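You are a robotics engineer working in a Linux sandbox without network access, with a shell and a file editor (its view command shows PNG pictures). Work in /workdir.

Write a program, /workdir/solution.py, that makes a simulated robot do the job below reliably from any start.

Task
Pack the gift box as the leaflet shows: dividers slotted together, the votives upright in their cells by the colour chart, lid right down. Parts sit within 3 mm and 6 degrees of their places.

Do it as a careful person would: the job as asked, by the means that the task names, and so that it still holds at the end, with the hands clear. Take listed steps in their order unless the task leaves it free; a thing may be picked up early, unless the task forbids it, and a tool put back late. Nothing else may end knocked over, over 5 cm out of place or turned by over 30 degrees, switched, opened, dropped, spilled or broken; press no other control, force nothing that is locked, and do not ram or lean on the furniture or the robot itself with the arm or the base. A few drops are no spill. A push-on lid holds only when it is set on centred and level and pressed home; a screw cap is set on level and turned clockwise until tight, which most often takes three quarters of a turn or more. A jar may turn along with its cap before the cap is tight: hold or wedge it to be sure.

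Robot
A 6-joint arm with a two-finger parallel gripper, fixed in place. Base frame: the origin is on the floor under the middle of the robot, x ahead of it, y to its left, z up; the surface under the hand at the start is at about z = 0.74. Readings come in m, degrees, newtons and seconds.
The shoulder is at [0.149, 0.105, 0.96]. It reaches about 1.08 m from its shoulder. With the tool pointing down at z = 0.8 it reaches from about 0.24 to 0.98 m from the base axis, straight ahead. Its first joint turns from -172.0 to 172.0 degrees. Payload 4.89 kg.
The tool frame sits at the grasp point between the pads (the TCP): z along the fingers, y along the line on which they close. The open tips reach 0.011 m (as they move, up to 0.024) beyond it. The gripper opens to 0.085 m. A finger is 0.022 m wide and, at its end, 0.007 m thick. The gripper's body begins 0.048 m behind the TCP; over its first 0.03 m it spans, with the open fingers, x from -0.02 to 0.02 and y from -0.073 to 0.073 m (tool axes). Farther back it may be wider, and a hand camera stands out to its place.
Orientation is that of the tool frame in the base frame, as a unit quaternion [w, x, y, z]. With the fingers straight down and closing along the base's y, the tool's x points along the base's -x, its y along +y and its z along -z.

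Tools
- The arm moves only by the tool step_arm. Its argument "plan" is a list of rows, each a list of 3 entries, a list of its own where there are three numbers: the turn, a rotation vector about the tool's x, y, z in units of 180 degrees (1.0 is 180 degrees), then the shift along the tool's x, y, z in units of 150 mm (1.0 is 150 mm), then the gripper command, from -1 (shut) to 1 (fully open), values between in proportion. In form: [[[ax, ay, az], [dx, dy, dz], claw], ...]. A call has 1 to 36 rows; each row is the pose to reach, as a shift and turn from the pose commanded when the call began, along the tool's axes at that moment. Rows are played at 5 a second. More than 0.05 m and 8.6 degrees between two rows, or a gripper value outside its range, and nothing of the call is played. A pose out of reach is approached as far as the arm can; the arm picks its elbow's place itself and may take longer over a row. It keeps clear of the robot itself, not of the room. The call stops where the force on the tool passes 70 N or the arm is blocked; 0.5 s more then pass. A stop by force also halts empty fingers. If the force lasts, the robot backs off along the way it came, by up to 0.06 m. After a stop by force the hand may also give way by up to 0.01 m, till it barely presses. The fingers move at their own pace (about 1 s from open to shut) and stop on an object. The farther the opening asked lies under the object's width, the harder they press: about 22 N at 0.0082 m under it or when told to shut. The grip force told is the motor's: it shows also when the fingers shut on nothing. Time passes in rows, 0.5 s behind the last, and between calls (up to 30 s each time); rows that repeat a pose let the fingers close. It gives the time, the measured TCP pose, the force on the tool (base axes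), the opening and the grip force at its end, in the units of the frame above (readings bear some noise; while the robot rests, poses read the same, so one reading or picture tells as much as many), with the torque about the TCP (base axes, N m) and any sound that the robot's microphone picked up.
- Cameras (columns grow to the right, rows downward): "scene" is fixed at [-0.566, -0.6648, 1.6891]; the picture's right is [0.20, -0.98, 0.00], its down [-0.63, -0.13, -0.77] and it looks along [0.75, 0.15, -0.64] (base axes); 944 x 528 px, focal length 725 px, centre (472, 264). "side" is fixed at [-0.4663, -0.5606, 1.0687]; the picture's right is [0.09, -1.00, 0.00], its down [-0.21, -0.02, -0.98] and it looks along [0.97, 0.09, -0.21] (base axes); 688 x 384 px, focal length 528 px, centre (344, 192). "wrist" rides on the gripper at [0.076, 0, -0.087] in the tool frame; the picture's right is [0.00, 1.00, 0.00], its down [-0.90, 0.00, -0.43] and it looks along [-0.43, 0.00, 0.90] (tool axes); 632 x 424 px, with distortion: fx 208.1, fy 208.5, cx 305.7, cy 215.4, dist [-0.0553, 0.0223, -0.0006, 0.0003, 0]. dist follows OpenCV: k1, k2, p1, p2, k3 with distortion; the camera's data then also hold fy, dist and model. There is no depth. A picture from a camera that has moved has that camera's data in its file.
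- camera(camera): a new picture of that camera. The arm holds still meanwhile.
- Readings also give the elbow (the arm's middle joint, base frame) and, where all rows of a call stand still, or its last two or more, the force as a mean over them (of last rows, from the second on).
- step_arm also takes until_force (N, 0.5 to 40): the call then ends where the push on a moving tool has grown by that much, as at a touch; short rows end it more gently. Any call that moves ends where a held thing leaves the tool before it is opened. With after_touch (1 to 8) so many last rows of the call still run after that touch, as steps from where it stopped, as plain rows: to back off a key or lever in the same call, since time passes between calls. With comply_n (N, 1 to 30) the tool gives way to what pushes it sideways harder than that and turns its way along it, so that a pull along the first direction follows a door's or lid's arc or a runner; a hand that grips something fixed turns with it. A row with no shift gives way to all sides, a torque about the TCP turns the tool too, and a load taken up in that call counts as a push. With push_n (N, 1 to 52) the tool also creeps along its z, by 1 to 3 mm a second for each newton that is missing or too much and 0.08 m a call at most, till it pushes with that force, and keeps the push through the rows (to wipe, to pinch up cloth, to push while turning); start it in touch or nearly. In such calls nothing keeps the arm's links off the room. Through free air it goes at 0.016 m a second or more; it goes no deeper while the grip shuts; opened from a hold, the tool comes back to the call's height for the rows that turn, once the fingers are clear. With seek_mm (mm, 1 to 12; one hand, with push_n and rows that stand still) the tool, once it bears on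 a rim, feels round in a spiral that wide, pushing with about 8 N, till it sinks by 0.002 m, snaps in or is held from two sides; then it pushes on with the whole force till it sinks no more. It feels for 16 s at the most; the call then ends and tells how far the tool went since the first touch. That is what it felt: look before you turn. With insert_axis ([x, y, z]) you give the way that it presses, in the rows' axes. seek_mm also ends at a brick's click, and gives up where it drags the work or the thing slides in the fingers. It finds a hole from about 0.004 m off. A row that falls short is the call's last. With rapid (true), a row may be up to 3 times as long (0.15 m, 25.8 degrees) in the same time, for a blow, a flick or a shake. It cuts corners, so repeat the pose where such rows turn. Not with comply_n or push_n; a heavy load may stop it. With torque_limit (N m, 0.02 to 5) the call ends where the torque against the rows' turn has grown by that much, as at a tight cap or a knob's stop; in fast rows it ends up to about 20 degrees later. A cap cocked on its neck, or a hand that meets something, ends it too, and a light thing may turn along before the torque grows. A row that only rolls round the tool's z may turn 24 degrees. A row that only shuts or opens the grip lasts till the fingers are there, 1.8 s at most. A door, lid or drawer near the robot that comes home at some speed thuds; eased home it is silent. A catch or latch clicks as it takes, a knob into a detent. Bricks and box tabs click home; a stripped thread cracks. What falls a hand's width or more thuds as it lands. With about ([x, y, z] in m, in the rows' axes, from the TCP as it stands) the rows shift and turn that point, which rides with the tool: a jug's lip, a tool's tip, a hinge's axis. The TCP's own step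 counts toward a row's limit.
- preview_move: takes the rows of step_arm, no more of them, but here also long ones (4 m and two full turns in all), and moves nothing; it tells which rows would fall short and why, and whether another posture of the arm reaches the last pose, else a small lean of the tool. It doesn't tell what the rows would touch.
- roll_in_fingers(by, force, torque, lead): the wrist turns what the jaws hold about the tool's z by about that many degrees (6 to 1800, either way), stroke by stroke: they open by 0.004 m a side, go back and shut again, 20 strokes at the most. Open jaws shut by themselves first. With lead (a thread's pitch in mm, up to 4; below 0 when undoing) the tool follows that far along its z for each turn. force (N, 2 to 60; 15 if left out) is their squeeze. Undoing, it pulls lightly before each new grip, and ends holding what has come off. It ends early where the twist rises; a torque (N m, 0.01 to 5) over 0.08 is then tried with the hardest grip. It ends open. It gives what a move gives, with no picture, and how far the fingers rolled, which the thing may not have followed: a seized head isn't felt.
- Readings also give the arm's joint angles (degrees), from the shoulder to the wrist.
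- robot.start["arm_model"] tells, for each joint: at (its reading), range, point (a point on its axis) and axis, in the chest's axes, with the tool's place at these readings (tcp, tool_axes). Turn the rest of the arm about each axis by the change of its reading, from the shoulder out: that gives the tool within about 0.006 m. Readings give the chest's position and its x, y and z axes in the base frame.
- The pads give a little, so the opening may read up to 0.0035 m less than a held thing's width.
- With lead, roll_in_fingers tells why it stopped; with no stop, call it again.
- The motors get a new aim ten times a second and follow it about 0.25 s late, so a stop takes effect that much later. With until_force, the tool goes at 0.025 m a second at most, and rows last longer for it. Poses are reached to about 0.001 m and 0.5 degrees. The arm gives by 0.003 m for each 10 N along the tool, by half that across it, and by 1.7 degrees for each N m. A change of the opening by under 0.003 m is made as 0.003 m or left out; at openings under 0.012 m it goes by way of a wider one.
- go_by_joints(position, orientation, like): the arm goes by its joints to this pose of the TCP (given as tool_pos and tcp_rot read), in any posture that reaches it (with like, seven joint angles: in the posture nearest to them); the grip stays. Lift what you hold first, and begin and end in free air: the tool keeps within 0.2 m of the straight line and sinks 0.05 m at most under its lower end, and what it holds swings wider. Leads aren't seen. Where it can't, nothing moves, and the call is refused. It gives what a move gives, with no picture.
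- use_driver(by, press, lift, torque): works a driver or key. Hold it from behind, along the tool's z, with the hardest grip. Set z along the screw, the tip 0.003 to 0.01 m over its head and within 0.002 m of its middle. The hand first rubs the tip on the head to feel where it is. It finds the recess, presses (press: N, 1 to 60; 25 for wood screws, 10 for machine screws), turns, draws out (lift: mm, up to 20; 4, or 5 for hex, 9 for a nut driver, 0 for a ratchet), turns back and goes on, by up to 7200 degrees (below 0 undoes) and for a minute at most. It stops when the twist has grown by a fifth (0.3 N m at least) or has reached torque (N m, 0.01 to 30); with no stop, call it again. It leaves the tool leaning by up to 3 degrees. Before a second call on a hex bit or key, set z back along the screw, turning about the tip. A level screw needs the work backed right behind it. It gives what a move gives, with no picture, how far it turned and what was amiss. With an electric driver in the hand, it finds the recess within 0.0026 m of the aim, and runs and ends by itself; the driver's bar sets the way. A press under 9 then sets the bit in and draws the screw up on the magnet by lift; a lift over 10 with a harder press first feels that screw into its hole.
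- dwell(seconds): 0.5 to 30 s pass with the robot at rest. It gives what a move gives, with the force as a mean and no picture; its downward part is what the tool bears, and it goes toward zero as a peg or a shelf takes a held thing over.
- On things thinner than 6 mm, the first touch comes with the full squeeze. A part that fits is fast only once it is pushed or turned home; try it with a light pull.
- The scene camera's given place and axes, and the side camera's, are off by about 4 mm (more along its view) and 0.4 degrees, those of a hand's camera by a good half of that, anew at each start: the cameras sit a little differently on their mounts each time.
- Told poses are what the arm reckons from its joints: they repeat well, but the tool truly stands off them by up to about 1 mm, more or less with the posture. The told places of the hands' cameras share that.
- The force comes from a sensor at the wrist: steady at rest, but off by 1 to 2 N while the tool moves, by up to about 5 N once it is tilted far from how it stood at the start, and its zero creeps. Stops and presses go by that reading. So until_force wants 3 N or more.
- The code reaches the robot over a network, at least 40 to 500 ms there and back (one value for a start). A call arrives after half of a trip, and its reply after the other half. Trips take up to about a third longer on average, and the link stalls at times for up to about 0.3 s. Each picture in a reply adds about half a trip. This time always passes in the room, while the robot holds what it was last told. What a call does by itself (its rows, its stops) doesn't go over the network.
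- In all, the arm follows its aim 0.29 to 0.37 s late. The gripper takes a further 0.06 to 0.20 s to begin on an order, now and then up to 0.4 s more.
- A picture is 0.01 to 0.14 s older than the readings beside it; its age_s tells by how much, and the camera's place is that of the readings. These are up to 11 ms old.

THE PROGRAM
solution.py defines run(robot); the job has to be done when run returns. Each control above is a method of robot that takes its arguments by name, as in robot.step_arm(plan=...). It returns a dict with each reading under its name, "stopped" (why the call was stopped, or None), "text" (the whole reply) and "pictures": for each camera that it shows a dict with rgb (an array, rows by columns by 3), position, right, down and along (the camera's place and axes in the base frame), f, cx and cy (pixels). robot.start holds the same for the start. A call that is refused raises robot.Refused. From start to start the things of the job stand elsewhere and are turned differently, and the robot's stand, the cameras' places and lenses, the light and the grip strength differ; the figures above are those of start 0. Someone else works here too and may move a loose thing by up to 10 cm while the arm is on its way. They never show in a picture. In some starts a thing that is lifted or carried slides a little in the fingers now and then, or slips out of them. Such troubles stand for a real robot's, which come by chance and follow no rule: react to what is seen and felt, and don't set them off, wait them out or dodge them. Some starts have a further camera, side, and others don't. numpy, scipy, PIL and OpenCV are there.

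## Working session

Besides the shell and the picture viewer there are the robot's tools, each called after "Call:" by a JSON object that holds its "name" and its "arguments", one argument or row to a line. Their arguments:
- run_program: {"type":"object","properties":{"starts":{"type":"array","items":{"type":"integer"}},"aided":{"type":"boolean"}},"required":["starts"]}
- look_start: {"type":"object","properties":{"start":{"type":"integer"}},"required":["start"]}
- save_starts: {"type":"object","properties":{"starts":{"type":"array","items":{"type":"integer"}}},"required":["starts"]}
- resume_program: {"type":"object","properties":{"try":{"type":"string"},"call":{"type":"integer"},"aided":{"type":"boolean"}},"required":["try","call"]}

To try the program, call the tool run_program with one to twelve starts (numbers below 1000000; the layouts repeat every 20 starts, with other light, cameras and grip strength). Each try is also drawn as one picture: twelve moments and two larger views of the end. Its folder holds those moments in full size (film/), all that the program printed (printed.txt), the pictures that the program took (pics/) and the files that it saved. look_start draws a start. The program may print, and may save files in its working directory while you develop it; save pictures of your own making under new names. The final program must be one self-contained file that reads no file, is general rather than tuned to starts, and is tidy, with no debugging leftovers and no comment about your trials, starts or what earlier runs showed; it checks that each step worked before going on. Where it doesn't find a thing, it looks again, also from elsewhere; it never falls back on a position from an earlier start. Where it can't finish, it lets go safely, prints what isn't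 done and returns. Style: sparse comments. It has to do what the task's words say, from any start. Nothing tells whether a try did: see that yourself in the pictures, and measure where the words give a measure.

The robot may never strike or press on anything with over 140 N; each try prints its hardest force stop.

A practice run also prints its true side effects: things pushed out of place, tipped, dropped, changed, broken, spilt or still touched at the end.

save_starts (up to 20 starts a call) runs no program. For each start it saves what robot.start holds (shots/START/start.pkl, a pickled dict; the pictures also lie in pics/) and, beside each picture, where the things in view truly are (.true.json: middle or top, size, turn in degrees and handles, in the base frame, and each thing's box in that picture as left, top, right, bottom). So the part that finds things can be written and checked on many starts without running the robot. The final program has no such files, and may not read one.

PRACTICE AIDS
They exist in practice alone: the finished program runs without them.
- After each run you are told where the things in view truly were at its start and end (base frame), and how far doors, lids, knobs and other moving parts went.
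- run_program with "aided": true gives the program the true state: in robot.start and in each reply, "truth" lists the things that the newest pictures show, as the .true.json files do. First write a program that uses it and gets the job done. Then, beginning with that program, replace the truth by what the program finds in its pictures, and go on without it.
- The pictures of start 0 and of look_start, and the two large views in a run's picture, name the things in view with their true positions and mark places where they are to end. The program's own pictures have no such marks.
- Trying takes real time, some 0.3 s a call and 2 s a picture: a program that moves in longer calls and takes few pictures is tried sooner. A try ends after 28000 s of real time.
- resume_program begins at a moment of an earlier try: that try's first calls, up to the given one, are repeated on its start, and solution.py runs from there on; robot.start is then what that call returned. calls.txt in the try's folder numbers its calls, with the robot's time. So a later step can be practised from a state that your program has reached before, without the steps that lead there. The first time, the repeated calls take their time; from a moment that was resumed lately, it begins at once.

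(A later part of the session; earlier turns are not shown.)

```bash
cd /workdir && cat src/e_bench.py src/f_job.py
```

```text
class Bench:
    """What stands where on the table, and how the hand gets about above it."""

    def __init__(self, robot):
        self.robot, self.hand = robot, Hand(robot)
        self.fixtures, self.loose, self.places, self.packed = {}, [], [], []
        self.views, self.failures = [], []

    @property
    def box(self):
        return self.fixtures['box']

    def everything(self):
        return [*self.fixtures.values(), *self.loose, *(place.at(self.box.pose @ place.pose) for place in self.packed)]

    def obstacles(self, *ignored):
        points = [carry(thing.pose, SOLIDS[thing.kind]) for thing in self.everything() if thing not in ignored]
        return np.vstack(points + [[(0, 0, -1)]])

    def route(self, start, goal, opening, load):
        """Stops that lead up, across and over the goal, clear of everything if that can be had."""
        points = self.obstacles()

        def stops(lift, inward):
            ends = [raised(pose, max(0, 0.08 + lift - underside(pose, opening, load))) for pose in (start, goal)]
            middle = between(*ends, 0.5)
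            spin = wrap(heading(middle[:3, 3]) - 12 + (twist(start) + twist(goal)) / 2 - facing(middle))
            middle[:3, :3] = turn('z', 180 * round(spin / 180)) @ middle[:3, :3]
            middle[:2, 3] -= inward * unit(middle[:2, 3])
            return [ends[0], middle, ends[1]]

        def room(option):
            return min(clearance(pose, opening, points, load) for pose in waypoints(option, 0.03))

        options = [stops(lift, inward) for lift in (0, 0.03, 0.06) for inward in (0, 0.04, 0.08)]
        return next((option for option in options if room(option) > 0.011), None) or max(options, key=room)

    def travel(self, goal, opening=None):
        hand = self.hand
        hand.opening = hand.opening if opening is None else opening
        near = apart(hand.aim, goal) < 0.02 and angle_between(hand.aim, goal) < 10
        stops = [] if near else self.route(hand.aim, goal, max(hand.width, hand.opening), hand.load)
        if not hand.move(*stops, goal, stride=0.03 if hand.load else 0.04):
            raise Setback('the arm was stopped on its way')

    def within_reach(self, opening, goal, *further):
        hand = self.hand
        return hand.reaches(*self.route(hand.aim, goal, opening, hand.load), goal, *further)

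    def look_from(self, pose):
        self.travel(pose, None if self.hand.load else 0.085)
        return self.hand.look()

    def overview(self, place, side=0.0, reach=1.0):
        bearing = max(heading(place) + side, -80)
        spot = turn('z', bearing) @ (np.clip(reach * np.linalg.norm(place[:2]), 0.38, 0.7), 0, 1.09)
        if not self.fixtures and self.hand.aim[2, 3] < 1.07:
            self.hand.move(at_height(self.hand.aim, 1.09))
        return self.look_from(pointing_down(spot, bearing))

    def overviews(self, place, wide=False):
        stations = ((-50, 1.0), (-15, 0.7), (12, 1.3), (42, 1.2)) if wide else ((22, 1.0), (0, 1.0), (-28, 1.0))
        return [self.overview(place, side, reach) for side, reach in stations]

    def box_area(self):
        """Roughly where the box is: first by a fixed camera's hint, else by looking around."""
        pictures = self.robot.start['pictures']
        hints = [] if 'scene' not in pictures else search(
            [View(pictures['scene'])], BOX_TEMPLATE, range(0, 90, 10), (0, 0), 1.0, pitch=0.008, count=2, spacing=0.1)
        for spot in [pose[:2, 3] for _, pose in hints] + [turn('z', k)[:2, 0] * 0.55 for k in (-40, 0, 40, -80, 80)]:
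            if 0.3 < np.linalg.norm(spot) < 0.95:
                score, pose = search([self.overview(spot)], BOX_TEMPLATE, range(0, 90, 6), spot, 0.4, pitch=0.005)[0]
                log('box', round(score, 2), ps(pose))  #D
                if score > TEMPLATES['box'][2]:
                    return pose[:2, 3]
        raise Stuck('the box was not found')

    def find_fixtures(self, views, place):
        """Finds the large things in the views. Returns the kinds that weren't seen."""
        unseen = []
        for kind, (template, yaws, least) in TEMPLATES.items():
            known = self.fixtures.get(kind)
            if kind == 'box' and known:
                template, least = PACKED_TEMPLATE, 0.2
            centre, radius = (known.pose[:2, 3], 0.16) if known and kind != 'lid' else (place, 0.6)
            score, pose = search(views, template, yaws, centre, radius, pitch=0.005)[0]
            log(kind, round(score, 2), ps(pose))  #D
            if score < least:
                unseen.append(kind)
                continue
            if known:
                pose = turned_like(pose, known.pose, yaws.stop)
            self.fixtures[kind] = Thing(kind, pose)
        return unseen

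    def survey(self):
        """Finds the large things, reads the chart and sets the places in the box."""
        self.fixtures, place = {}, self.box_area()
        views = self.overviews(place)
        if self.find_fixtures(views, place):
            self.find_fixtures(views + self.overviews(place, wide=True), place)
        for kind in set(TEMPLATES) - set(self.fixtures):
            raise Setback(f'the {kind} was not found')
        pattern = self.read_chart()
        self.calibrate()
        self.box.pose = turned_like(self.box.pose, self.fixtures['leaflet'].pose, 90)
        cells = [level(x, y, FLOOR) for y in (CELL, 0, -CELL) for x in (-CELL, 0, CELL)]
        self.places = [Thing('card', level(0, y, FLOOR), 'up') for y in (GROOVE, -GROOVE)]
        self.places += [Thing('card', level(x, 0, FLOOR, 90), 'down') for x in (GROOVE, -GROOVE)]
        self.places += [Thing('votive', cell, colour) for colour in COLOURS
                        for cell, wanted in zip(cells, pattern) if wanted == colour]

    def read_chart(self):
        chart = self.fixtures['chart']
        for x, z in ((0, 0.3), (-0.06, 0.27), (0.06, 0.27)):
            view = self.look_from(pointing_down(carry(chart.pose, (x, -0.1, z)), yaw_of(chart.pose) + 90, 18))
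            score, pose = search([view], CHART_TEMPLATE, range(0, 360, 4), chart.pose[:2, 3], 0.14, pitch=0.003)[0]
            pattern = chart_colours(view, pose)
            log('chart', round(score, 2), ps(pose), pattern)  #D
            if score > 0.6 and pattern:
                chart.pose = pose
                return pattern
        raise Setback('the colour chart could not be read')

    def calibrate(self):
        views, box = [], self.box.pose
        for yaw, lean, z in ((-12, 0, 0.9), (-72, 0, 0.84), (-12, 15, 0.85), (48, 0, 0.84)):
            views.append(self.look_from(pointing_down((*box[:2, 3], z), heading(box[:3, 3]) + yaw, lean)))
            if len(views) == 1:
                box = search(views, BOX_TEMPLATE, range(0, 90, 3), box[:2, 3], 0.12, pitch=0.003)[0][1]
        mount, box, agreement = fit_mount(views, box)
        log('calibrated', np.round(mount[:3, 3] * 1e3, 2), np.round(Rotation.from_matrix(mount[:3, :3]).as_rotvec(degrees=True), 2), ps(box), np.round(agreement, 2), err(box, 'gift box'))  #D
        if min(agreement) < 0.6:
            raise Setback('the views of the box do not agree')
        self.hand.mount, self.box.pose = mount, box

    def refit_box(self, view, reaches=(4, 2)):
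        """Measures the box afresh, past the votives in it and the load in the hand."""
        box = self.box
        bodies = [carry(box.pose @ place.pose, VOTIVE * 1.05) for place in self.packed if place.kind == 'votive']
        view = view.without(bodies + self.hand.load_bodies(view.tool))
        pose, share = fit([view], box_edges, box.pose, (0.01, 0.01, 0.0005, 0, 0, 0.1), reaches)
        log('  refit', box, round(share, 2), 'shift', np.round((pose - box.pose)[:3, 3] * 1e3, 1), round(wrap(yaw_of(pose) - yaw_of(box.pose)), 2), err(pose, 'box'))  #D
        if share < 0.6:
            raise Setback('the box is not where it was')
        box.pose = at_height(pose, np.clip(pose[2, 3], TABLE - 0.001, TABLE + 0.001))

    def in_cell(self, place, view):
        """The votive of the right colour that the view shows upright in this cell, or None."""
        pose = self.box.pose @ place.pose
        seen, share = place.at(pose).measure(view)
        colour = view.share(place.sort, carry(seen, ring(0.012, VOTIVE_HEIGHT, 12)))
        log('  sits', place, round(share, 2), round(colour, 2), round(apart(seen, pose) * 1e3, 1), np.round((seen - pose)[:2, 3] * 1e3, 1), err(seen, 'votive'))  #D
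        return place.at(seen) if share > 0.55 and colour > 0.7 and apart(seen, pose) < 0.006 else None

    def inspect_box(self):
        """Measures the box and the votives in it; one that isn't in its cell no longer counts as packed."""
        box = self.box
        view = self.look_from(pointing_down((*box.pose[:2, 3], 0.88), heading(box.pose[:3, 3]) - 12, -10))
        self.refit_box(view, (10, 5, 2))
        found = {place: self.in_cell(place, view) for place in self.packed if place.kind == 'votive'}
        self.packed = [place for place in self.packed if found.get(place, True)]
        return found

    def measure_rack(self):
        """Returns the views that the rack was measured in."""
        rack = self.fixtures['rack']
        above = easiest(pointing_down((*rack.pose[:2, 3], 0.88), yaw_of(rack.pose) + k) for k in (90, 270))
        views = [self.look_from(frame(above[:3, 0] * shift) @ above) for shift in (0.06, -0.02, -0.09)]
        views = [view.without(self.hand.load_bodies(view.tool)) for view in views]
        starts = [rack.pose @ level(0, y, 0) for y in (0, -0.012, 0.012, -0.024, 0.024)]
        pose, share = max((fit(views, rack_edges, start, (0.01, 0.01, 0, 0, 0, 0.1), (10, 5, 2)) for start in starts),
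                          key=lambda item: item[1])
        log('  refit', rack, round(share, 2), 'shift', np.round((pose - rack.pose)[:3, 3] * 1e3, 1), round(wrap(yaw_of(pose) - yaw_of(rack.pose)), 2), err(pose, 'rack'))  #D
        if share < 0.35:
            raise Setback('the rack is not where it was')
        rack.pose = pose
        return views

    def find_cards(self):
        """The dividers that stand properly in the rack."""
        views, cards = self.measure_rack(), []
        for slot in RACK_SLOTS:
            pose, share = Thing('card', self.fixtures['rack'].pose @ slot).measure(*views)
            dips = notch_depth(views, pose)
            log('  slot', slot[1, 3], round(share, 2), round(ends_shown(views, pose), 2), np.round(dips, 2), round(tilt_of(pose), 1), err(pose, 'card'))  #D
            if share > 0.75 and ends_shown(views, pose) > 0.6 and dips:
                cards.append(Thing('card', righted(pose), 'up' if np.mean(dips) > 0.12 else 'down'))
        return cards

    def find_votives(self, views):
        votives = []
        for colour in COLOURS:
            for score, pose in search(views, votive_template(colour), [0], self.box.pose[:2, 3], 0.6, pitch=0.003, count=4):
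                pose, share = fit(views, votive_edges(colour), pose, (0.01, 0.01, 0, 0, 0, 0), (3, 2))
                log(colour, round(score, 2), round(share, 2), ps(pose))  #D
                if score > 0.7 and share > 0.6 and np.abs((inverse(self.box.pose) @ pose)[:2, 3]).max() > 0.09:
                    votives.append(Thing('votive', pose, colour))
        return votives

    def missing(self):
        """The places that have no part standing ready for them."""
        spare, short = list(self.loose), []
        for place in self.places:
            if place not in self.packed:
                match = next((thing for thing in spare if thing.like(place)), None)
                if match:
                    spare.remove(match)
                else:
                    short.append(place)
        return short

    def trusted(self, thing):
        """False if the usual pick has twice failed on the thing as it stands."""
        return sum(other.like(thing) and apart(other.pose, thing.pose) < 0.008 for other in self.failures) < 2

    def lid_ready(self, views):
        lid = self.fixtures['lid']
        pose, share = fit(views, lid_edges, lid.pose, ANYHOW)
        log('lid', round(share, 2), ps(pose))  #D
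        lid.pose = level(*pose[:2, 3], TABLE, yaw_of(pose))
        return share > 0.6 and tilt_of(pose) < 3 and pose[2, 3] < TABLE + 0.005 and self.trusted(lid)

    def take_stock(self):
        """Finds everything anew. Returns a part that isn't ready to be picked, if there is one."""
        place = self.box.pose[:2, 3]
        self.views = self.overviews(place)
        unseen = self.find_fixtures(self.views, place)
        if unseen:
            self.views += self.overviews(place, wide=True)
            unseen = self.find_fixtures(self.views, place)
        self.loose = list(filter(self.trusted, self.find_votives(self.views)))
        if 'lid' in unseen or not self.lid_ready(self.views):
            self.fixtures.pop('lid', None)
            return Thing('lid', np.eye(4))
        self.inspect_box()
        if any(place.kind == 'card' and place not in self.packed for place in self.places):
            for card in sorted(self.find_cards(), key=lambda card: -apart(card.pose, self.hand.left_at)):
                if self.trusted(card) and any(card.like(place) for place in self.missing()):
                    self.loose.append(card)
        return next(iter(self.missing()), None)

    def free_spots(self, radius):
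        """Places of bare table within easy reach, the roomiest first. The load hides part of what is seen now."""
        steps, earlier = span(0.9, 0.01), self.views
        spots = grid(steps, steps, [TABLE]).reshape(len(steps), -1, 3)

        def bareness(views):
            pixels = [view.project(spots) for view in views]
            return sum(view.open_at(at) * (2 * view.read(view.layer('table'), at) - 1) for view, at in zip(views, pixels))

        now = [view.without(self.hand.load_bodies(view.tool)) for view in self.overviews(self.box.pose[:2, 3])]
        bare = ndimage.median_filter((bareness(earlier) > 0) & (bareness(now) > -1.5), 3)
        spots = spots.reshape(-1, 3)
        gaps = np.minimum(ndimage.distance_transform_edt(bare, 0.01).ravel(),
                          KDTree(self.obstacles()[:, :2]).query(spots[:, :2])[0])
        handy = (self.box.pose[:2, 3] + self.fixtures['rack'].pose[:2, 3]) / 2
        merit = (np.minimum(gaps, 0.14) - 0.2 * np.abs(np.linalg.norm(spots[:, :2], axis=1) - 0.62)
                 - 0.15 * np.linalg.norm(spots[:, :2] - handy, axis=1))
        chosen = []
        for k in sorted(np.flatnonzero(gaps > radius), key=lambda k: -merit[k]):
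            if len(chosen) < 10 and all(np.linalg.norm(spots[k] - other) > 0.04 for other in chosen):
                chosen.append(spots[k])
        log('  spots', np.round(chosen, 2)[:, :2].tolist() if chosen else None, gaps.max().round(3))  #D
        return chosen


def retreat(pose):
    """The steepest way up that keeps the pads from rubbing on what is between them."""
    return unit(UP - pose[:3, 1] * pose[2, 1])


def backed(pose, distance):
    return frame(retreat(pose) * distance) @ pose


class Job(Bench):
    """Packs the box, step by step."""

    def sight(self, thing, limit):
        pose, share = thing.measure(self.hand.look())
        log('  sight', thing, round(share, 2), np.round((righted(pose) - thing.pose)[:3, 3] * 1e3, 1), round(tilt_of(pose), 1), err(pose, thing.kind))  #D
        if share < 0.6 or apart(righted(pose), thing.pose) > limit:
            raise Setback(f'the {thing} is not where it was')
        return righted(pose)

    def reach_for(self, grasp):
        hand = self.hand
        if not (hand.move(backed(grasp, 0.03)) and hand.feel(grasp)):
            hand.move(backed(hand.aim, 0.03))
            raise Setback('the fingers touched something')

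    def close_on(self, thing, width, opening=0.0):
        hand = self.hand
        wide = hand.opening
        hand.set_fingers(opening)
        log('  grip', hand.width, hand.reading['gripper_force'])  #D
        if not (hand.squeezing and abs(hand.width - width) < min(0.004, width / 2)):
            hand.set_fingers(wide)
            hand.move(backed(hand.aim, 0.04))
            raise Setback(f'the grip missed the {thing}')
        self.loose = [other for other in self.loose if other is not thing]
        hand.load, hand.grip = thing.at(inverse(hand.aim) @ thing.pose), hand.width

    def pick(self, thing, grasp, opening, width):
        """Picks a thing that stands ready, looking at it from above and again before the fingers close."""
        self.failures.append(copy.copy(thing))
        self.travel(raised(grasp, 0.055), opening)
        seen = self.sight(thing, 0.01)
        grasp, thing.pose = seen @ inverse(thing.pose) @ grasp, seen
        self.reach_for(grasp)
        self.sight(thing, 0.003)
        self.close_on(thing, width)
        self.failures.pop()

    def goal_for(self, pose, turns):
        """The hand's pose that sets the load at this pose, or at one that is the same but for a turn."""
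        return easiest(pose @ level(0, 0, 0, k) @ inverse(self.hand.load.pose) for k in turns)

    def check_load(self, view, spread):
        """Measures how the load sits in the fingers now."""
        load = self.hand.load
        seen, share = fit([view], load.edges, view.tool @ load.pose, spread)
        log('  held', round(share, 2), np.round((inverse(view.tool @ load.pose) @ seen)[:3, 3] * 1e3, 1), np.round(Rotation.from_matrix((inverse(view.tool @ load.pose) @ seen)[:3, :3]).as_rotvec(degrees=True), 2), err(seen, load.kind))  #D
        if share > 0.55:
            load.pose = inverse(view.tool) @ seen
        return share > 0.55

    def release(self, opening):
        self.hand.let_go(opening)
        self.hand.move(backed(self.hand.aim, 0.05))

    def slot_card(self, holder, slot, mouth, slack):
        """Lowers the held divider into a slot of the box or the rack, and lets go of it there."""
        hand = self.hand
        goal = self.goal_for(holder.pose @ slot, (0, 180))
        view = self.look_from(frame(0.012 * goal[:3, 0]) @ raised(goal, mouth + 0.014))
        if holder is self.box:
            self.refit_box(view)
        self.check_load(view, (0.005, 0.001, 0, 0, 0, 0.02))
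        goal = turned_like(holder.pose @ slot, goal @ hand.load.pose, 180) @ inverse(hand.load.pose)
        goal = dev_offset(goal, holder)  #D
        hand.move(raised(goal, mouth + 0.008))
        if hand.feel(raised(goal, mouth + 0.002), 6):
            hand.wiggle(raised(goal, mouth + 0.002), 0.008)
        hand.feel(raised(goal, -0.004), 6)
        hand.press(6)
        log('  seated', np.round((hand.pose - goal)[:3, 3] * 1e3, 1), hand.reading['contact_force'])  #D
        if hand.pose[2, 3] > goal[2, 3] + slack:
            hand.move(raised(hand.aim, 0.045), stride=0.015)
            raise Setback('the divider did not go down')
        hand.let_go(0.016)
        hand.move(raised(hand.aim, 0.03))

    def pack_card(self, card, place):
        hand = self.hand
        grasp = easiest(pointing_down(card.pose[:3, 3] + (0, 0, 0.034), yaw_of(card.pose) + k) for k in (0, 180))
        self.pick(card, grasp, 0.028, CARD_THICKNESS)
        hand.move(raised(hand.aim, 0.025), stride=0.015)
        self.slot_card(self.box, place.pose, RIM - FLOOR, 0.008)
        hand.set_fingers(0.0)
        top = carry(self.box.pose @ place.pose, (0, 0.0035, CARD_HEIGHT + tip_length(0)))
        home = pointing_down(top, facing(hand.aim))
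        hand.feel(raised(home, -0.004), 4)
        hand.press(6)
        height = hand.pose[2, 3] - home[2, 3]
        log('  tamped', round(height * 1e3, 1), hand.reading['contact_force'])  #D
        hand.move(raised(home, 0.04))
        self.refit_box(hand.look())
        log('  placed', err(self.box.pose @ place.pose, 'card'))  #D
        if abs(height) > 0.002:
            raise Setback('the divider is not right down')
        self.packed.append(place)

    def pack_votive(self, votive, place):
        hand, points = self.hand, self.obstacles(votive)
        top = votive.pose[:3, 3] + (0, 0, VOTIVE_HEIGHT - 0.017 + tip_length(0.038))
        options = [pointing_down(top, yaw_of(self.box.pose) + k) for k in range(0, 360, 15)]
        grasp = max((pose for pose in options if abs(twist(pose)) < 98),
                    key=lambda pose: min(clearance(pose, 0.056, points), 0.012) - 2e-5 * abs(twist(pose)))
        votive.pose = level(*votive.pose[:3, 3], facing(grasp))
        self.pick(votive, grasp, 0.056, 0.0385)
        diagonals = (45, 135, 225, 315)
        view = self.look_from(raised(self.goal_for(self.box.pose @ place.pose, diagonals), 0.072))
        self.refit_box(view)
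        goal = self.goal_for(self.box.pose @ place.pose, diagonals)
        hand.move(raised(goal, 0.045))
        hand.feel(raised(goal, -0.006), 4)
        if hand.pose[2, 3] > goal[2, 3] + 0.002:
            hand.press(4)
        log('  seated', np.round((hand.pose - goal)[:3, 3] * 1e3, 1), hand.reading['contact_force'])  #D
        if hand.pose[2, 3] > goal[2, 3] + 0.014:
            raise Setback(f'the {votive} did not go down')
        self.release(0.048)
        view = hand.look()
        self.packed.append(place)
        self.refit_box(view)
        log('  placed', err(self.box.pose @ place.pose, 'votive'))  #D
        if not self.in_cell(place, view):
            self.packed.remove(place)
            raise Setback(f'the {votive} does not sit right')

    def centre_votives(self):
        """Sets down anew every votive that stands off the middle of its cell. True if there was none."""
        found = self.inspect_box()
        if not all(found.values()):
            raise Setback('a votive is not in its cell')
        askew = [place for place, votive in found.items() if apart(votive.pose, self.box.pose @ place.pose) > 0.0026]
        askew = list(found)[:DEV.pop('askew', 0)] or askew  #D
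        for place in askew:
            log('CENTRE', place, level=0)  #D
            self.packed.remove(place)
            self.pack_votive(found[place], place)
        return not askew

    def close(self):
        if not self.centre_votives():
            self.centre_votives()
        log('PACK lid')  #D
        hand, lid = self.hand, self.fixtures['lid']
        knob = lid.pose[:3, 3] + (0, 0, LID_HEIGHT + 0.0025 + tip_length(0.025))
        grasps = [pointing_down(knob, heading(knob), lean) for lean in (0, 8, 16, 24, 30)]
        grasp = next((pose for pose in grasps if hand.reaches(frame(0.01 * unit(knob * (1, 1, 0))) @ raised(pose, 0.09))), grasps[-1])
        self.pick(lid, grasp, 0.05, 0.0255)
        del self.fixtures['lid']
        seat, quarters = level(0, 0, 0.008), (0, 90, 180, 270)
        goal = self.goal_for(self.box.pose @ seat, quarters)
        view = self.look_from(frame(-0.07 * unit(goal[:3, 0] * (1, 1, 0))) @ raised(goal, 0.072))
        self.refit_box(view)
        if not self.check_load(view, ANYHOW):
            raise Setback('the lid has shifted in the fingers')
        goal = self.goal_for(self.box.pose @ seat, quarters)
        hand.move(raised(goal, 0.072), raised(goal, 0.06))
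        hand.feel(raised(goal, -0.008), 5)
        if hand.pose[2, 3] > goal[2, 3] + 0.015:
            hand.wiggle(at_height(goal, hand.pose[2, 3]), 0.005)
        hand.press(6)
        log('  touched', np.round((hand.pose - goal)[:3, 3] * 1e3, 1), hand.reading['contact_force'])  #D
        if hand.pose[2, 3] > goal[2, 3] + 0.012:
            raise Setback('the lid did not go down')
        hand.press(16)
        log('  seated', np.round((hand.pose - goal)[:3, 3] * 1e3, 1), hand.reading['contact_force'])  #D
        lid.pose = self.box.pose @ seat
        self.fixtures['lid'] = lid
        self.release(0.05)
        hand.move(raised(hand.aim, 0.03))
        lid.pose, share = fit([hand.look()], lid_edges, lid.pose, ANYHOW)
        offset = (inverse(self.box.pose @ seat) @ lid.pose)[:3, 3]
        log('  placed', round(share, 2), np.round(offset * 1e3, 1), round(tilt_of(lid.pose), 1), err(lid.pose, 'lid'))  #D
        if share < 0.6 or offset[2] > 0.003 or tilt_of(lid.pose) > 2 or np.linalg.norm(offset[:2]) > 0.006:
            raise Setback('the lid is not right down')

    def pack(self):
        for place in self.places:
            if place not in self.packed:
                near = np.eye(4) if place.kind == 'card' else self.box.pose
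                part = min((thing for thing in self.loose if thing.like(place)), key=lambda thing: apart(thing.pose, near))
                log('PACK', place)  #D
                (self.pack_card if place.kind == 'card' else self.pack_votive)(part, place)
```

```bash
cd /workdir && cat src/g_rescue.py src/h_run.py
```

```text
BOTH_WAYS = (DOWN, DOWN @ turn('z', 180))


def palette(thing):
    shades = {'card': WOOD, 'rack': WOOD, 'knob': WOOD, 'lid': 'green|ribbon', 'box': 'green'}
    return shades.get(thing.kind) or (shaded(thing.sort) if thing.sort else '|'.join(KINDS))


def roughness(view, blur):
    light = cv2.GaussianBlur(np.log(view.channel('light') + 10), (0, 0), 0.7)
    slope = np.hypot(cv2.Sobel(light, -1, 1, 0), cv2.Sobel(light, -1, 0, 1)) / 8
    return cv2.GaussianBlur(np.clip(slope / 0.04 - 0.2, 0, 1) * (1 - view.hidden), (0, 0), blur)


def likeness(view, area, rim, body, poses):
    """For each pose, the sum of one map over the body's outline and of another along it."""
    corners = view.project(body @ poses[:, :3, :3].transpose(0, 2, 1) + poses[:, None, :3, 3])
    corners = np.clip(corners, 0, np.array(area.shape[::-1]) - 2)
    lows, highs = corners.min(1).astype(int), corners.max(1).astype(int) + 2
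    scores = []
    for points, (left, top), (right, bottom) in zip(np.int32((corners - lows[:, None]) * 16), lows, highs):
        hull, mask = cv2.convexHull(points), np.zeros((bottom - top, right - left), np.uint8)
        cv2.polylines(mask, [hull], True, 1, shift=4)
        along = cv2.mean(rim[top:bottom, left:right], mask)[0] * cv2.arcLength(hull, True) / 16
        cv2.fillConvexPoly(mask, hull, 1, shift=4)
        scores.append(along + cv2.mean(area[top:bottom, left:right], mask)[0] * cv2.contourArea(hull) / 256)
    return np.array(scores)


def locate(views, evidence, part, cloud, random):
    """Finds a part in any attitude near a cloud of points, by a random search for the outline that suits best."""
    body, count = BODIES[part.kind], 3000
    middle, size = (body.min(0) + body.max(0)) / 2, np.ptp(body, axis=0)
    body = (body - middle)[::3 if part.kind == 'votive' else 1]
    first, second = random.choice(cloud, (2, count)) + random.normal(0, 0.003, (2, count, 3))
    yaws = np.arctan2(*(second - first)[:, 1::-1].T)
    angles = np.c_[yaws, random.normal(0, 0.2, count), random.normal(0, 0.3 if part.kind == 'lid' else 3, count)]
    poses = np.tile(np.eye(4), (count, 1, 1))
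    poses[:, :3, :3] = Rotation.from_euler('ZYX', angles).as_matrix()
    slack = np.maximum(size[0] - np.linalg.norm(second - first, axis=1), 0) / 2
    poses[:, :3, 3] = (first + second) / 2 + poses[:, :3, 0] * random.uniform(-slack, slack)[:, None]
    for blur, kept, rounds, shift in ((3, 60, 6, 0.005), (2, 24, 10, 0.003), (1, 8, 14, 0.0015), (0.6, 3, 16, 0.0007)):
        maps = []
        for view, colour in zip(views, evidence):
            rough = roughness(view, blur)
            maps.append((view, colour + (colour == 0) * (1 - view.hidden) * np.float32(0.1 - 0.7 * rough * (part.kind == 'card')), 3 * rough))

        def score(options):
            return sum(likeness(*item, body, options) for item in maps)

        scores = score(poses)
        best = np.argsort(-scores)[:kept]
        poses, scores = poses[best], scores[best]
        lever = np.hypot(size[[1, 0, 0]], size[[2, 2, 1]]) / 2
        for _ in range(rounds):
            steps = random.normal(0, shift, (kept * 12, 6)) * (random.random((kept * 12, 6)) < 0.5)
            moves = np.tile(np.eye(4), (len(steps), 1, 1))
            moves[:, :3, 3], moves[:, :3, :3] = steps[:, :3], Rotation.from_rotvec(steps[:, 3:] / lever).as_matrix()
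            tried = np.repeat(poses, 12, 0) @ moves
            gains = score(tried).reshape(kept, 12)
            better = gains.max(1) > scores
            poses[better] = tried.reshape(kept, 12, 4, 4)[np.arange(kept), gains.argmax(1)][better]
            scores = np.maximum(scores, gains.max(1))
    return poses[scores.argmax()] @ frame(-middle)


def laid_flat(card):
    """The nearest pose in which a divider lies flat on the table, the rack or the lid."""
    x, y, z = carry(card, (0, 0, CARD_HEIGHT / 2))
    ground = min(TABLE + np.array([0, RAILS, LID_HEIGHT]), key=lambda height: abs(height - z))
    return (level(x, y, ground + CARD_THICKNESS / 2, yaw_of(card)) @ frame(axes=turn('x', np.copysign(90, card[2, 1])))
            @ level(0, 0, -CARD_HEIGHT / 2))


def right_way_up(views, part, pose):
    """Refines a stray part's pose and picks the end or edge it should stand on. Also gives the edges' agreement."""
    if part.kind == 'lid':
        return fit(views, lid_edges, pose, ANYHOW)
    flip = frame((0, 0, BODIES[part.kind][:, 2].max()), turn('x', 180))
    if part.kind == 'votive':
        fits = [fit(views, part.edges, start, (0.01, 0.01, 0.01, 0.2, 0.2, 0), (4, 2, 1)) for start in (pose, pose @ flip)]
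        log('  ends', [round(share, 2) for _, share in fits])  #D
        return max(fits, key=lambda item: item[1])
    pose, share = fit(views, card_edges, pose, ANYHOW, (4, 3, 2, 1.5))
    flat, flat_share = fit(views, card_edges, laid_flat(pose), (0.01, 0, 0.01, 0, 0.1, 0), (4, 3, 2, 1.5))
    log('  flat', round(share, 2), round(flat_share, 2), round(angle_between(flat, pose), 1), np.round((flat - pose)[:3, 3] * 1e3, 1))  #D
    if flat_share > 0.82 * share and angle_between(flat, pose) < 15:
        pose, share = flat, flat_share
    options = [pose, pose @ flip]
    slots = grid([-GROOVE, GROOVE], [0], np.linspace(0.019, 0.026, 4))
    slots = np.vstack([slots + (x, 0, 0) for x in (-0.002, 0, 0.002)])
    marks = [sum(view.read(roughness(view, 0.6), view.project(carry(option, slots))).mean()
                 * abs(unit(view.pose[:3, 3] - pose[:3, 3]) @ pose[:3, 1]) for view in views) for option in options]
    log('  slots', np.round(marks, 2), round(share, 2))  #D
    return options[np.argmax(marks) if part.sort == 'up' else np.argmin(marks)], share


class Grip:
    """A way to take hold of a part or to let go of it, as poses of the hand.

    The hand goes in at `entry` and closes at `closing`; once the part has swung into the fingers it has it at `hold`.
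    """

    def __init__(self, hold, opening, width, merit, entry=None, closing=None):
        self.hold, self.opening, self.width, self.merit = hold, opening, width, merit
        self.entry, self.closing = (hold if pose is None else pose for pose in (entry, closing))

    def on(self, pose):
        return Grip(pose @ self.hold, self.opening, self.width, self.merit, pose @ self.entry, pose @ self.closing)

    def ease(self):
        return self.merit - lean_of(self.entry) / 40 - max(0, abs(twist(self.entry)) - 60) / 60

    def room(self, points, load):
        """How far the hand stays from the points on its way in; 0 if the table or they are in the fingers' way."""
        lowest = min(underside(self.entry, opening) for opening in (self.opening, min(self.opening, 0.036)))
        if lowest < -0.0015 * (lean_of(self.entry) < 5) or clearance(self.closing, self.width, points) <= 0:
            return 0.0
        return min(clearance(backed(self.entry, back), self.opening, points, load) for back in (0, 0.012, 0.025, 0.05))


def tips_at(point, axes, beyond, width):
    return frame(np.array(point) + axes[:, 2] * (beyond - tip_length(width)), axes)


def face_grips():
    """Grips on a divider's faces. A hand that comes at an angle first lifts the near edge with one pad."""
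    flips = ((np.eye(4), 4), (frame((0, 0, CARD_HEIGHT), turn('x', 180)), 0))
    rolls = (0, -15, 15, -30, 30, -40, 40)
    for (flip, merit), axes, x, pitch, roll, depth, opening in itertools.product(
            flips, BOTH_WAYS, (0, -0.02, 0.02, -0.04, 0.04), (0, -20, 20), rolls, (0.009, 0.017), (0.014, 0.024)):
        edge, angle = np.array([x, 0, CARD_HEIGHT]), np.radians(abs(roll))
        aside = min(opening / 2 - 0.0025, CARD_HEIGHT * np.sin(angle))
        if opening / 2 + aside - depth * np.tan(angle) > 0.005:
            hold, swing = tips_at(edge, turn('y', pitch) @ axes, depth, 0), frame(axes=turn('x', roll))
            closing = swing @ hold
            entry = frame(edge - carry(swing, edge) - np.sign(roll) * aside * swing[:3, 1]) @ closing
            worth = merit - abs(x) * 15 - abs(pitch) / 40 - abs(roll) / 25 + depth * 50 + opening * 20
            yield Grip(hold, opening, CARD_THICKNESS, worth, entry, closing).on(flip)


def edge_grips(merit):
    """Light grips across a divider that lies flat."""
    for axes, side, x, depth, opening in itertools.product(
            BOTH_WAYS, (90, -90), (0, -0.02, 0.02, -0.04, 0.04), (0.001, 0.0025, 0.004), (0.037, 0.046)):
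        yield Grip(tips_at((x, 0, CARD_HEIGHT / 2), turn('x', side) @ axes, depth, CARD_HEIGHT), opening, CARD_HEIGHT,
                   merit - abs(x) * 15 + depth * 100 + opening * 20)


def grips(part):
    if part.kind == 'lid':
        return [Grip(tips_at((0, 0, LID_HEIGHT + 0.011), turn('z', yaw) @ DOWN @ turn('y', -lean), 0.008 - lean / 6000, 0.025),
                     0.05, 0.0255, -lean / 30) for yaw in range(0, 360, 15) for lean in (0, 15, 30)]
    if part.kind == 'votive':
        merits = {0: 3, 15: 2.8, 30: 2.6, 40: 2.4, 50: 2, 70: 0, 90: 0, 110: 0}
        return [Grip(tips_at((0, 0, 0.04 if slant < 60 else 0.027), turn('z', yaw) @ turn('y', slant) @ axes, 0.008, 0.038),
                     opening, 0.0385, merit - (opening < 0.05) / 2)
                for slant, merit in merits.items() for yaw in range(0, 360, 15)
                for axes in BOTH_WAYS for opening in (0.058, 0.047)]
    on_lid = part.pose[2, 3] > TABLE + LID_HEIGHT - 0.003
    return [*face_grips(), *edge_grips(-1.5 if on_lid else 1.5)]


def gaze(spot, yaw, slant, distance):
    """The hand's pose from which its camera sees the spot, this far off the vertical."""
    pose = pointing_down((0, 0, 0), yaw, slant - 17)
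    eye = spot + distance * turn('z', yaw) @ (-np.sin(np.radians(slant)), 0, np.cos(np.radians(slant)))
    return frame(eye - pose[:3, :3] @ CAMERA_AT) @ pose


class Rescuer(Job):
    """Gets parts that have fallen or jammed back to where they can be picked as usual."""

    def __init__(self, robot):
        super().__init__(robot)
        self.random = np.random.default_rng(0)

    def evidence(self, view, part):
        """+1 where the part's colour shows and no known thing accounts for it, -1 where another colour shows."""
        known = self.everything()
        known += [Thing('knob', thing.pose) for thing in known if thing.kind == 'lid']
        hulls = {'knob': np.vstack([ring(0.014, z, 8) for z in (LID_HEIGHT, 0.085)]), 'rack': RACK, 'box': BOX, **SOLIDS, **BODIES}
        explained = np.zeros_like(view.hidden)
        for thing in known:
            if set(palette(thing).split('|')) & set(palette(part).split('|')):
                explained |= view.outline(carry(thing.pose, hulls[thing.kind]))
        explained = cv2.dilate(explained, np.ones((7, 7), np.uint8))
        shown = view.layer(palette(part))
        return np.float32((shown * (1 - explained) + shown - 1) * (1 - view.hidden))

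    def spot_stray(self, views, part, hint, radius):
        """The cloud of points near the hint where most of the part's colour is unaccounted for, or None."""
        steps = np.linspace(-radius, radius, 201)
        maps = [self.evidence(view, part) for view in views]
        planes = []
        for z in np.arange(0.002, 0.08, 0.006):
            points = grid(hint[0] + steps, hint[1] + steps, [TABLE + z]).reshape(len(steps), -1, 3)
            seen = np.array([view.read(found, view.project(points)) for view, found in zip(views, maps)])
            planes.append(((seen > 0.5).sum(0) >= 2) & ((seen < -0.5).sum(0) < len(views) / 4))
        planes = np.array(planes)
        density = ndimage.gaussian_filter(np.float32(planes.any(0)), 1.5 / radius)
        weighted = density * np.exp(-np.hypot(steps[:, None], steps) / 0.25)
        i, j = np.unravel_index(weighted.argmax(), density.shape)
        log('  stray density', round(float(density[i, j]), 2), (hint[0] + steps[i]).round(3), (hint[1] + steps[j]).round(3))  #D
        if density[i, j] < 0.008:
            return None
        layers, rows, columns = np.nonzero(planes)
        near = np.hypot(steps[rows] - steps[i], steps[columns] - steps[j]) < (0.04 if part.kind == 'votive' else 0.16)
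        return np.c_[hint[0] + steps[rows], hint[1] + steps[columns], TABLE + 0.002 + 0.006 * layers][near]

    def find_stray(self, part):
        hint = np.append(self.hand.left_at[:2, 3], TABLE + 0.025)
        cloud = self.spot_stray(self.views, part, hint, 0.55)
        if cloud is None:
            cloud = self.spot_stray(self.views + self.overviews(hint, wide=True), part, hint, 0.7)
        spot = hint if cloud is None else cloud.mean(0)
        first = len(DEBUG['shots'])  #D
        views = self.close_views(spot, part)
        cloud = self.spot_stray(views, part, spot, 0.2)
        pickle.dump(dict(first=first, count=len(views), spot=spot, hint=hint, part=vars(part), things=[vars(t) for t in self.everything() if t is not part]), open(f'stray{first}.pkl', 'wb'))  #D
        evidence, fits = [self.evidence(view, part) for view in views], [(None, 0.0)]
        while cloud is not None and len(fits) < 5 and fits[-1][1] < 0.8:
            fits.append(right_way_up(views, part, locate(views, evidence, part, cloud, self.random)))
        pose, share = max(fits, key=lambda item: item[1])
        if share < 0.45:
            raise Setback(f'the {part} was not found')
        return part.at(pose)

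    def close_views(self, spot, part):
        """Views from all round the spot, a little different each time."""
        views, points = [], self.obstacles()
        distance = {'votive': 0.21, 'card': 0.24, 'lid': 0.33}[part.kind]
        for yaw, slant in np.array([(-80, 30), (0, 35), (0, 5), (80, 30)]) + self.random.uniform(-1, 1, (4, 2)) * (15, 4):
            options = [gaze(spot, heading(spot) - 24 + yaw * share, slant, distance + extra)
                       for share in (1, 0.7, 0.4) for extra in (0, 0.05)]
            usable = (pose for pose in options if clearance(pose, 0.085, points) > 0.02 and self.within_reach(0.085, pose))
            views += [self.look_from(pose) for pose in itertools.islice(usable, 1)]
        return views

    def choose(self, options, points, load=None):
        """The best of these grips that leaves room for the hand and that the arm can reach, or None."""
        options = [grip for grip in options if lean_of(grip.entry) < 60 and abs(twist(grip.entry)) < 135]
        ranked = []
        for grip in sorted(options, key=Grip.ease, reverse=True):
            if len(ranked) == 12 and grip.ease() < ranked[-1][0]:
                break
            room = grip.room(points, load)
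            if room > 0.0015:
                ranked.append((grip.ease() - 200 * max(0.008 - room, 0), grip))
                ranked = sorted(ranked, key=lambda item: -item[0])[:12]
        for _, grip in ranked:
            log('  option', round(_, 2), ps(grip.entry), round(twist(grip.entry)), round(grip.room(points, load), 4))  #D
            if self.within_reach(grip.opening, backed(grip.entry, 0.05), grip.entry):
                return grip
        return None

    def rescue(self, part):
        DEBUG['rescuing'] = True  #D
        hand, stray = self.hand, self.find_stray(part)
        log('STRAY', stray, ps(stray.pose), err(stray.pose, stray.kind).split('[truth-est')[-1])  #D
        points = self.obstacles()
        self.loose.append(stray)
        grip = self.choose([grip.on(stray.pose) for grip in grips(stray)], points)
        if DEV.pop('drag', 0): grip = None  #D
        if grip is None:
            self.drag(stray, points)
            return
        by_edges = grip.width == CARD_HEIGHT
        log('GRIP', 'light' if by_edges else '', round(grip.merit, 2), grip.opening, np.round((inverse(stray.pose) @ grip.hold)[:3, 3], 3), 'lean', round(lean_of(grip.entry)), 'roll', round(angle_between(grip.hold, grip.entry)))  #D
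        self.descend(grip.entry, grip.opening, 0.005)
        hand.look()  #D
        hand.move(hand.aim @ inverse(grip.entry) @ grip.closing, stride=0.005)
        hand.look()  #D
        self.close_on(stray, grip.width, grip.width - 0.002 if by_edges else 0.0)
        hand.load.pose = inverse(grip.hold) @ stray.pose
        hand.move(backed(hand.aim, 0.05), stride=0.012)
        hand.look()  #D
        self.set_down()
        DEBUG['rescuing'] = False  #D

    def descend(self, goal, opening, slack):
        """Takes the empty hand down to the goal, or to a touch within the slack of it."""
        hand = self.hand
        self.travel(backed(goal, 0.05), opening)
        hand.move(backed(goal, 0.025))
        if not hand.feel(goal, 3.5):
            log('  short', np.round((hand.pose - goal)[:3, 3] * 1e3, 1), hand.reading['contact_force'])  #D
            if hand.pose[2, 3] > goal[2, 3] + slack:
                hand.move(backed(hand.aim, 0.04))
                raise Setback('the fingers touched something')

    def drag(self, stray, points):
        """Draws a part that lies too close to something into the open, with the fingertips on top of it."""
        hand, body = self.hand, carry(stray.pose, SOLIDS[stray.kind])
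        tree, middle = KDTree(points[points[:, 2] > body[:, 2].min() + 0.001]), body.mean(0)
        shift = max(ring(0.02, 0, 24), key=lambda shift: sum(
            np.sort(tree.query(body + shift * share)[0])[:len(body) // 4].mean() for share in (0.2, 0.6, 1)))
        opening = 0.04 if stray.kind == 'card' else 0.0
        top = middle + UP * {'card': CARD_THICKNESS / 2 + CARD_HEIGHT / 2 * abs(stray.pose[2, 2]), 'votive': 0.018, 'lid': 0.04}[stray.kind]
        touches = [tips_at(top, turn('z', yaw_of(stray.pose) + k) @ DOWN, 0, opening) for k in (90, 270)]
        grip = self.choose([Grip(pose, opening, opening, 0) for pose in touches], points)
        if grip is None:
            raise Setback(f'there is no room to take hold of the {stray}')
        log('DRAG', np.round(shift, 3))  #D
        self.descend(raised(grip.entry, -0.003), opening, 0.02)
        hand.play(waypoints([hand.aim, frame(shift) @ hand.aim], 0.003), push_n=3)
        hand.look()  #D
        hand.left_at, hand.aim, hand.unsure = hand.pose, hand.pose, True
        hand.move(raised(hand.aim, 0.05))

    def set_down(self):
        """Puts what the hand holds where it can be picked as usual, or at least more easily."""
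        hand, load = self.hand, self.hand.load
        hand.move(backed(hand.aim, max(0.0, 0.08 - underside(hand.aim, hand.width, load))), stride=0.015)
        upright = load.pose[:3, :3].T
        if load.kind != 'card':
            self.onto_table([upright, DOWN])
        elif hand.grip > 0.015:
            self.onto_lid() if 'lid' in self.fixtures else self.onto_table([DOWN])
        elif upright[2, 2] < 0:
            self.into_rack()
        else:
            self.onto_table([DOWN @ turn('x', roll) for roll in (25, -25)])

    def into_rack(self):
        views, rack = self.measure_rack(), self.fixtures['rack']
        log('  bare', [round(ends_shown(views, rack.pose @ slot), 2) for slot in RACK_SLOTS])  #D
        bare = [slot for slot in RACK_SLOTS if ends_shown(views, rack.pose @ slot) < 0.3]
        if not bare:
            raise Setback('no free slot was seen in the rack')
        self.slot_card(rack, bare[self.random.integers(len(bare))], 0.018, 0.018)

    def lower(self, goal):
        """Lowers the load until something bears it, at about the goal."""
        self.travel(raised(goal, 0.04))
        if self.hand.feel(raised(goal, -0.025), 3.5):
            raise Setback(f'the {self.hand.load} found no support')
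        log('  down', np.round((self.hand.pose - goal)[:3, 3] * 1e3, 1), self.hand.reading['contact_force'], ps(goal))  #D
        self.hand.look()  #D

    def onto_table(self, attitudes):
        hand, load, options = self.hand, self.hand.load, []
        spots = self.free_spots({'card': 0.05, 'votive': 0.035, 'lid': 0.11}[load.kind])
        for (rank, axes), yaw in itertools.product(enumerate(attitudes), range(0, 360, 30)):
            pose = frame(axes=turn('z', yaw) @ axes)
            corners = carry(pose @ load.pose, BODIES[load.kind])
            foot, top = np.append(corners[:, :2].mean(0), corners[:, 2].min()), (pose @ load.pose)[:3, 2]
            options += [Grip(frame(spot - foot) @ pose, hand.grip + 0.014, hand.grip,
                             -4 * rank - 0.05 * k - top[:2] @ unit(spot[:2])) for k, spot in enumerate(spots)]
        grip = self.choose(options, self.obstacles(), load)
        if grip is None:
            raise Stuck(f'there is no room to put down the {load}')
        self.lower(grip.hold)
        if load.kind == 'lid':
            hand.press(6)
            self.fixtures['lid'] = load.at(grip.hold @ load.pose)
        self.release(grip.opening)
        hand.look()  #D

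    def onto_lid(self):
        """Lays a divider that is held by its edges on the lid, its top edge jutting out for a finger to get under."""
        hand, lid = self.hand, self.fixtures['lid']
        jutting = frame((0, CARD_HEIGHT - 0.0925, LID_HEIGHT + CARD_THICKNESS / 2), turn('x', 90))
        cards = [lid.pose @ level(0, 0, 0, side) @ jutting @ level(0, 0, 0, face)
                 for side in range(0, 360, 90) for face in (0, 180)]
        grip = self.choose([Grip(card @ inverse(hand.load.pose), 0.04, hand.grip, -3 * card[:2, 2] @ unit(card[:2, 3]))
                            for card in cards], self.obstacles(lid))
        if grip is None:
            raise Stuck('the lid is out of reach')
        view = self.look_from(raised(grip.hold, 0.06))
        seen, share = lid.measure(view.without(hand.load_bodies(view.tool)))
        log('  lid', round(share, 2), np.round((seen - lid.pose)[:3, 3] * 1e3, 1), err(seen, 'lid'))  #D
        if share < 0.5:
            del self.fixtures['lid']
            raise Setback('the lid is not where it was')
        goal, lid.pose = seen @ inverse(lid.pose) @ grip.hold, seen
        self.lower(goal)
        self.release(grip.opening)
        hand.look()  #D


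class Packer(Rescuer):
    """Works towards the packed box from whatever state the table is in."""

    def attempt(self):
        """Takes the job one stage further. True once it is done."""
        if self.hand.load:
            self.set_down()
        if not self.places:
            self.survey()
        stray = self.take_stock()
        if DEV.get('stop') and not DEV['drop'] and not stray:  #D
            raise Stuck('all is ready again')  #D
        if stray:
            self.rescue(stray)
        elif len(self.packed) < len(self.places):
            self.pack()
        else:
            self.close()
            return True
        return False

    def withdraw(self):
        """Lowers whatever is still held until it touches, lets go of it and lifts the hand clear."""
        hand = self.hand
        if hand.load:
            hand.feel(raised(hand.aim, -0.005 - underside(hand.aim, hand.width, hand.load)))
            self.release(hand.grip + 0.014)
        hand.move(at_height(hand.aim, max(hand.aim[2, 3], TABLE + 0.25)))

    def left_to_do(self):
        parts = [f'a {place}' for place in self.places if place not in self.packed]
        return ', '.join((parts if self.places else ['the dividers', 'the votives']) + ['the lid'])


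def run(robot):
    job = Packer(robot)
    for _ in range(ATTEMPTS):
        try:
            if job.attempt():
                print('The box is packed and its lid is down.')
                break
        except (Setback, robot.Refused) as reason:
            if 'slipped' in str(reason) and DEBUG.pop('dropped', 0): log('SETBACK', reason); continue  #D
            if DEV: log('SETBACK', reason, job.hand.reading['t']); continue  #D
            print(f'Setback: {reason}.')
            log('SETBACK', reason, job.hand.reading['t'])  #D
        except Stuck as reason:
            if DEV.get('stop'): print(reason); break  #D
            print(f'Giving up: {reason}. Not in place: {job.left_to_do()}.')
            break
        except Exception:  #D
            dump()  #D
            raise  #D
    else:
        if DEV: job.left_to_do = lambda: ''  #D
        print(f'Giving up after too many setbacks. Not in place: {job.left_to_do()}.')
    with contextlib.suppress(Setback, robot.Refused):
        job.withdraw()
    dump()  #D
```

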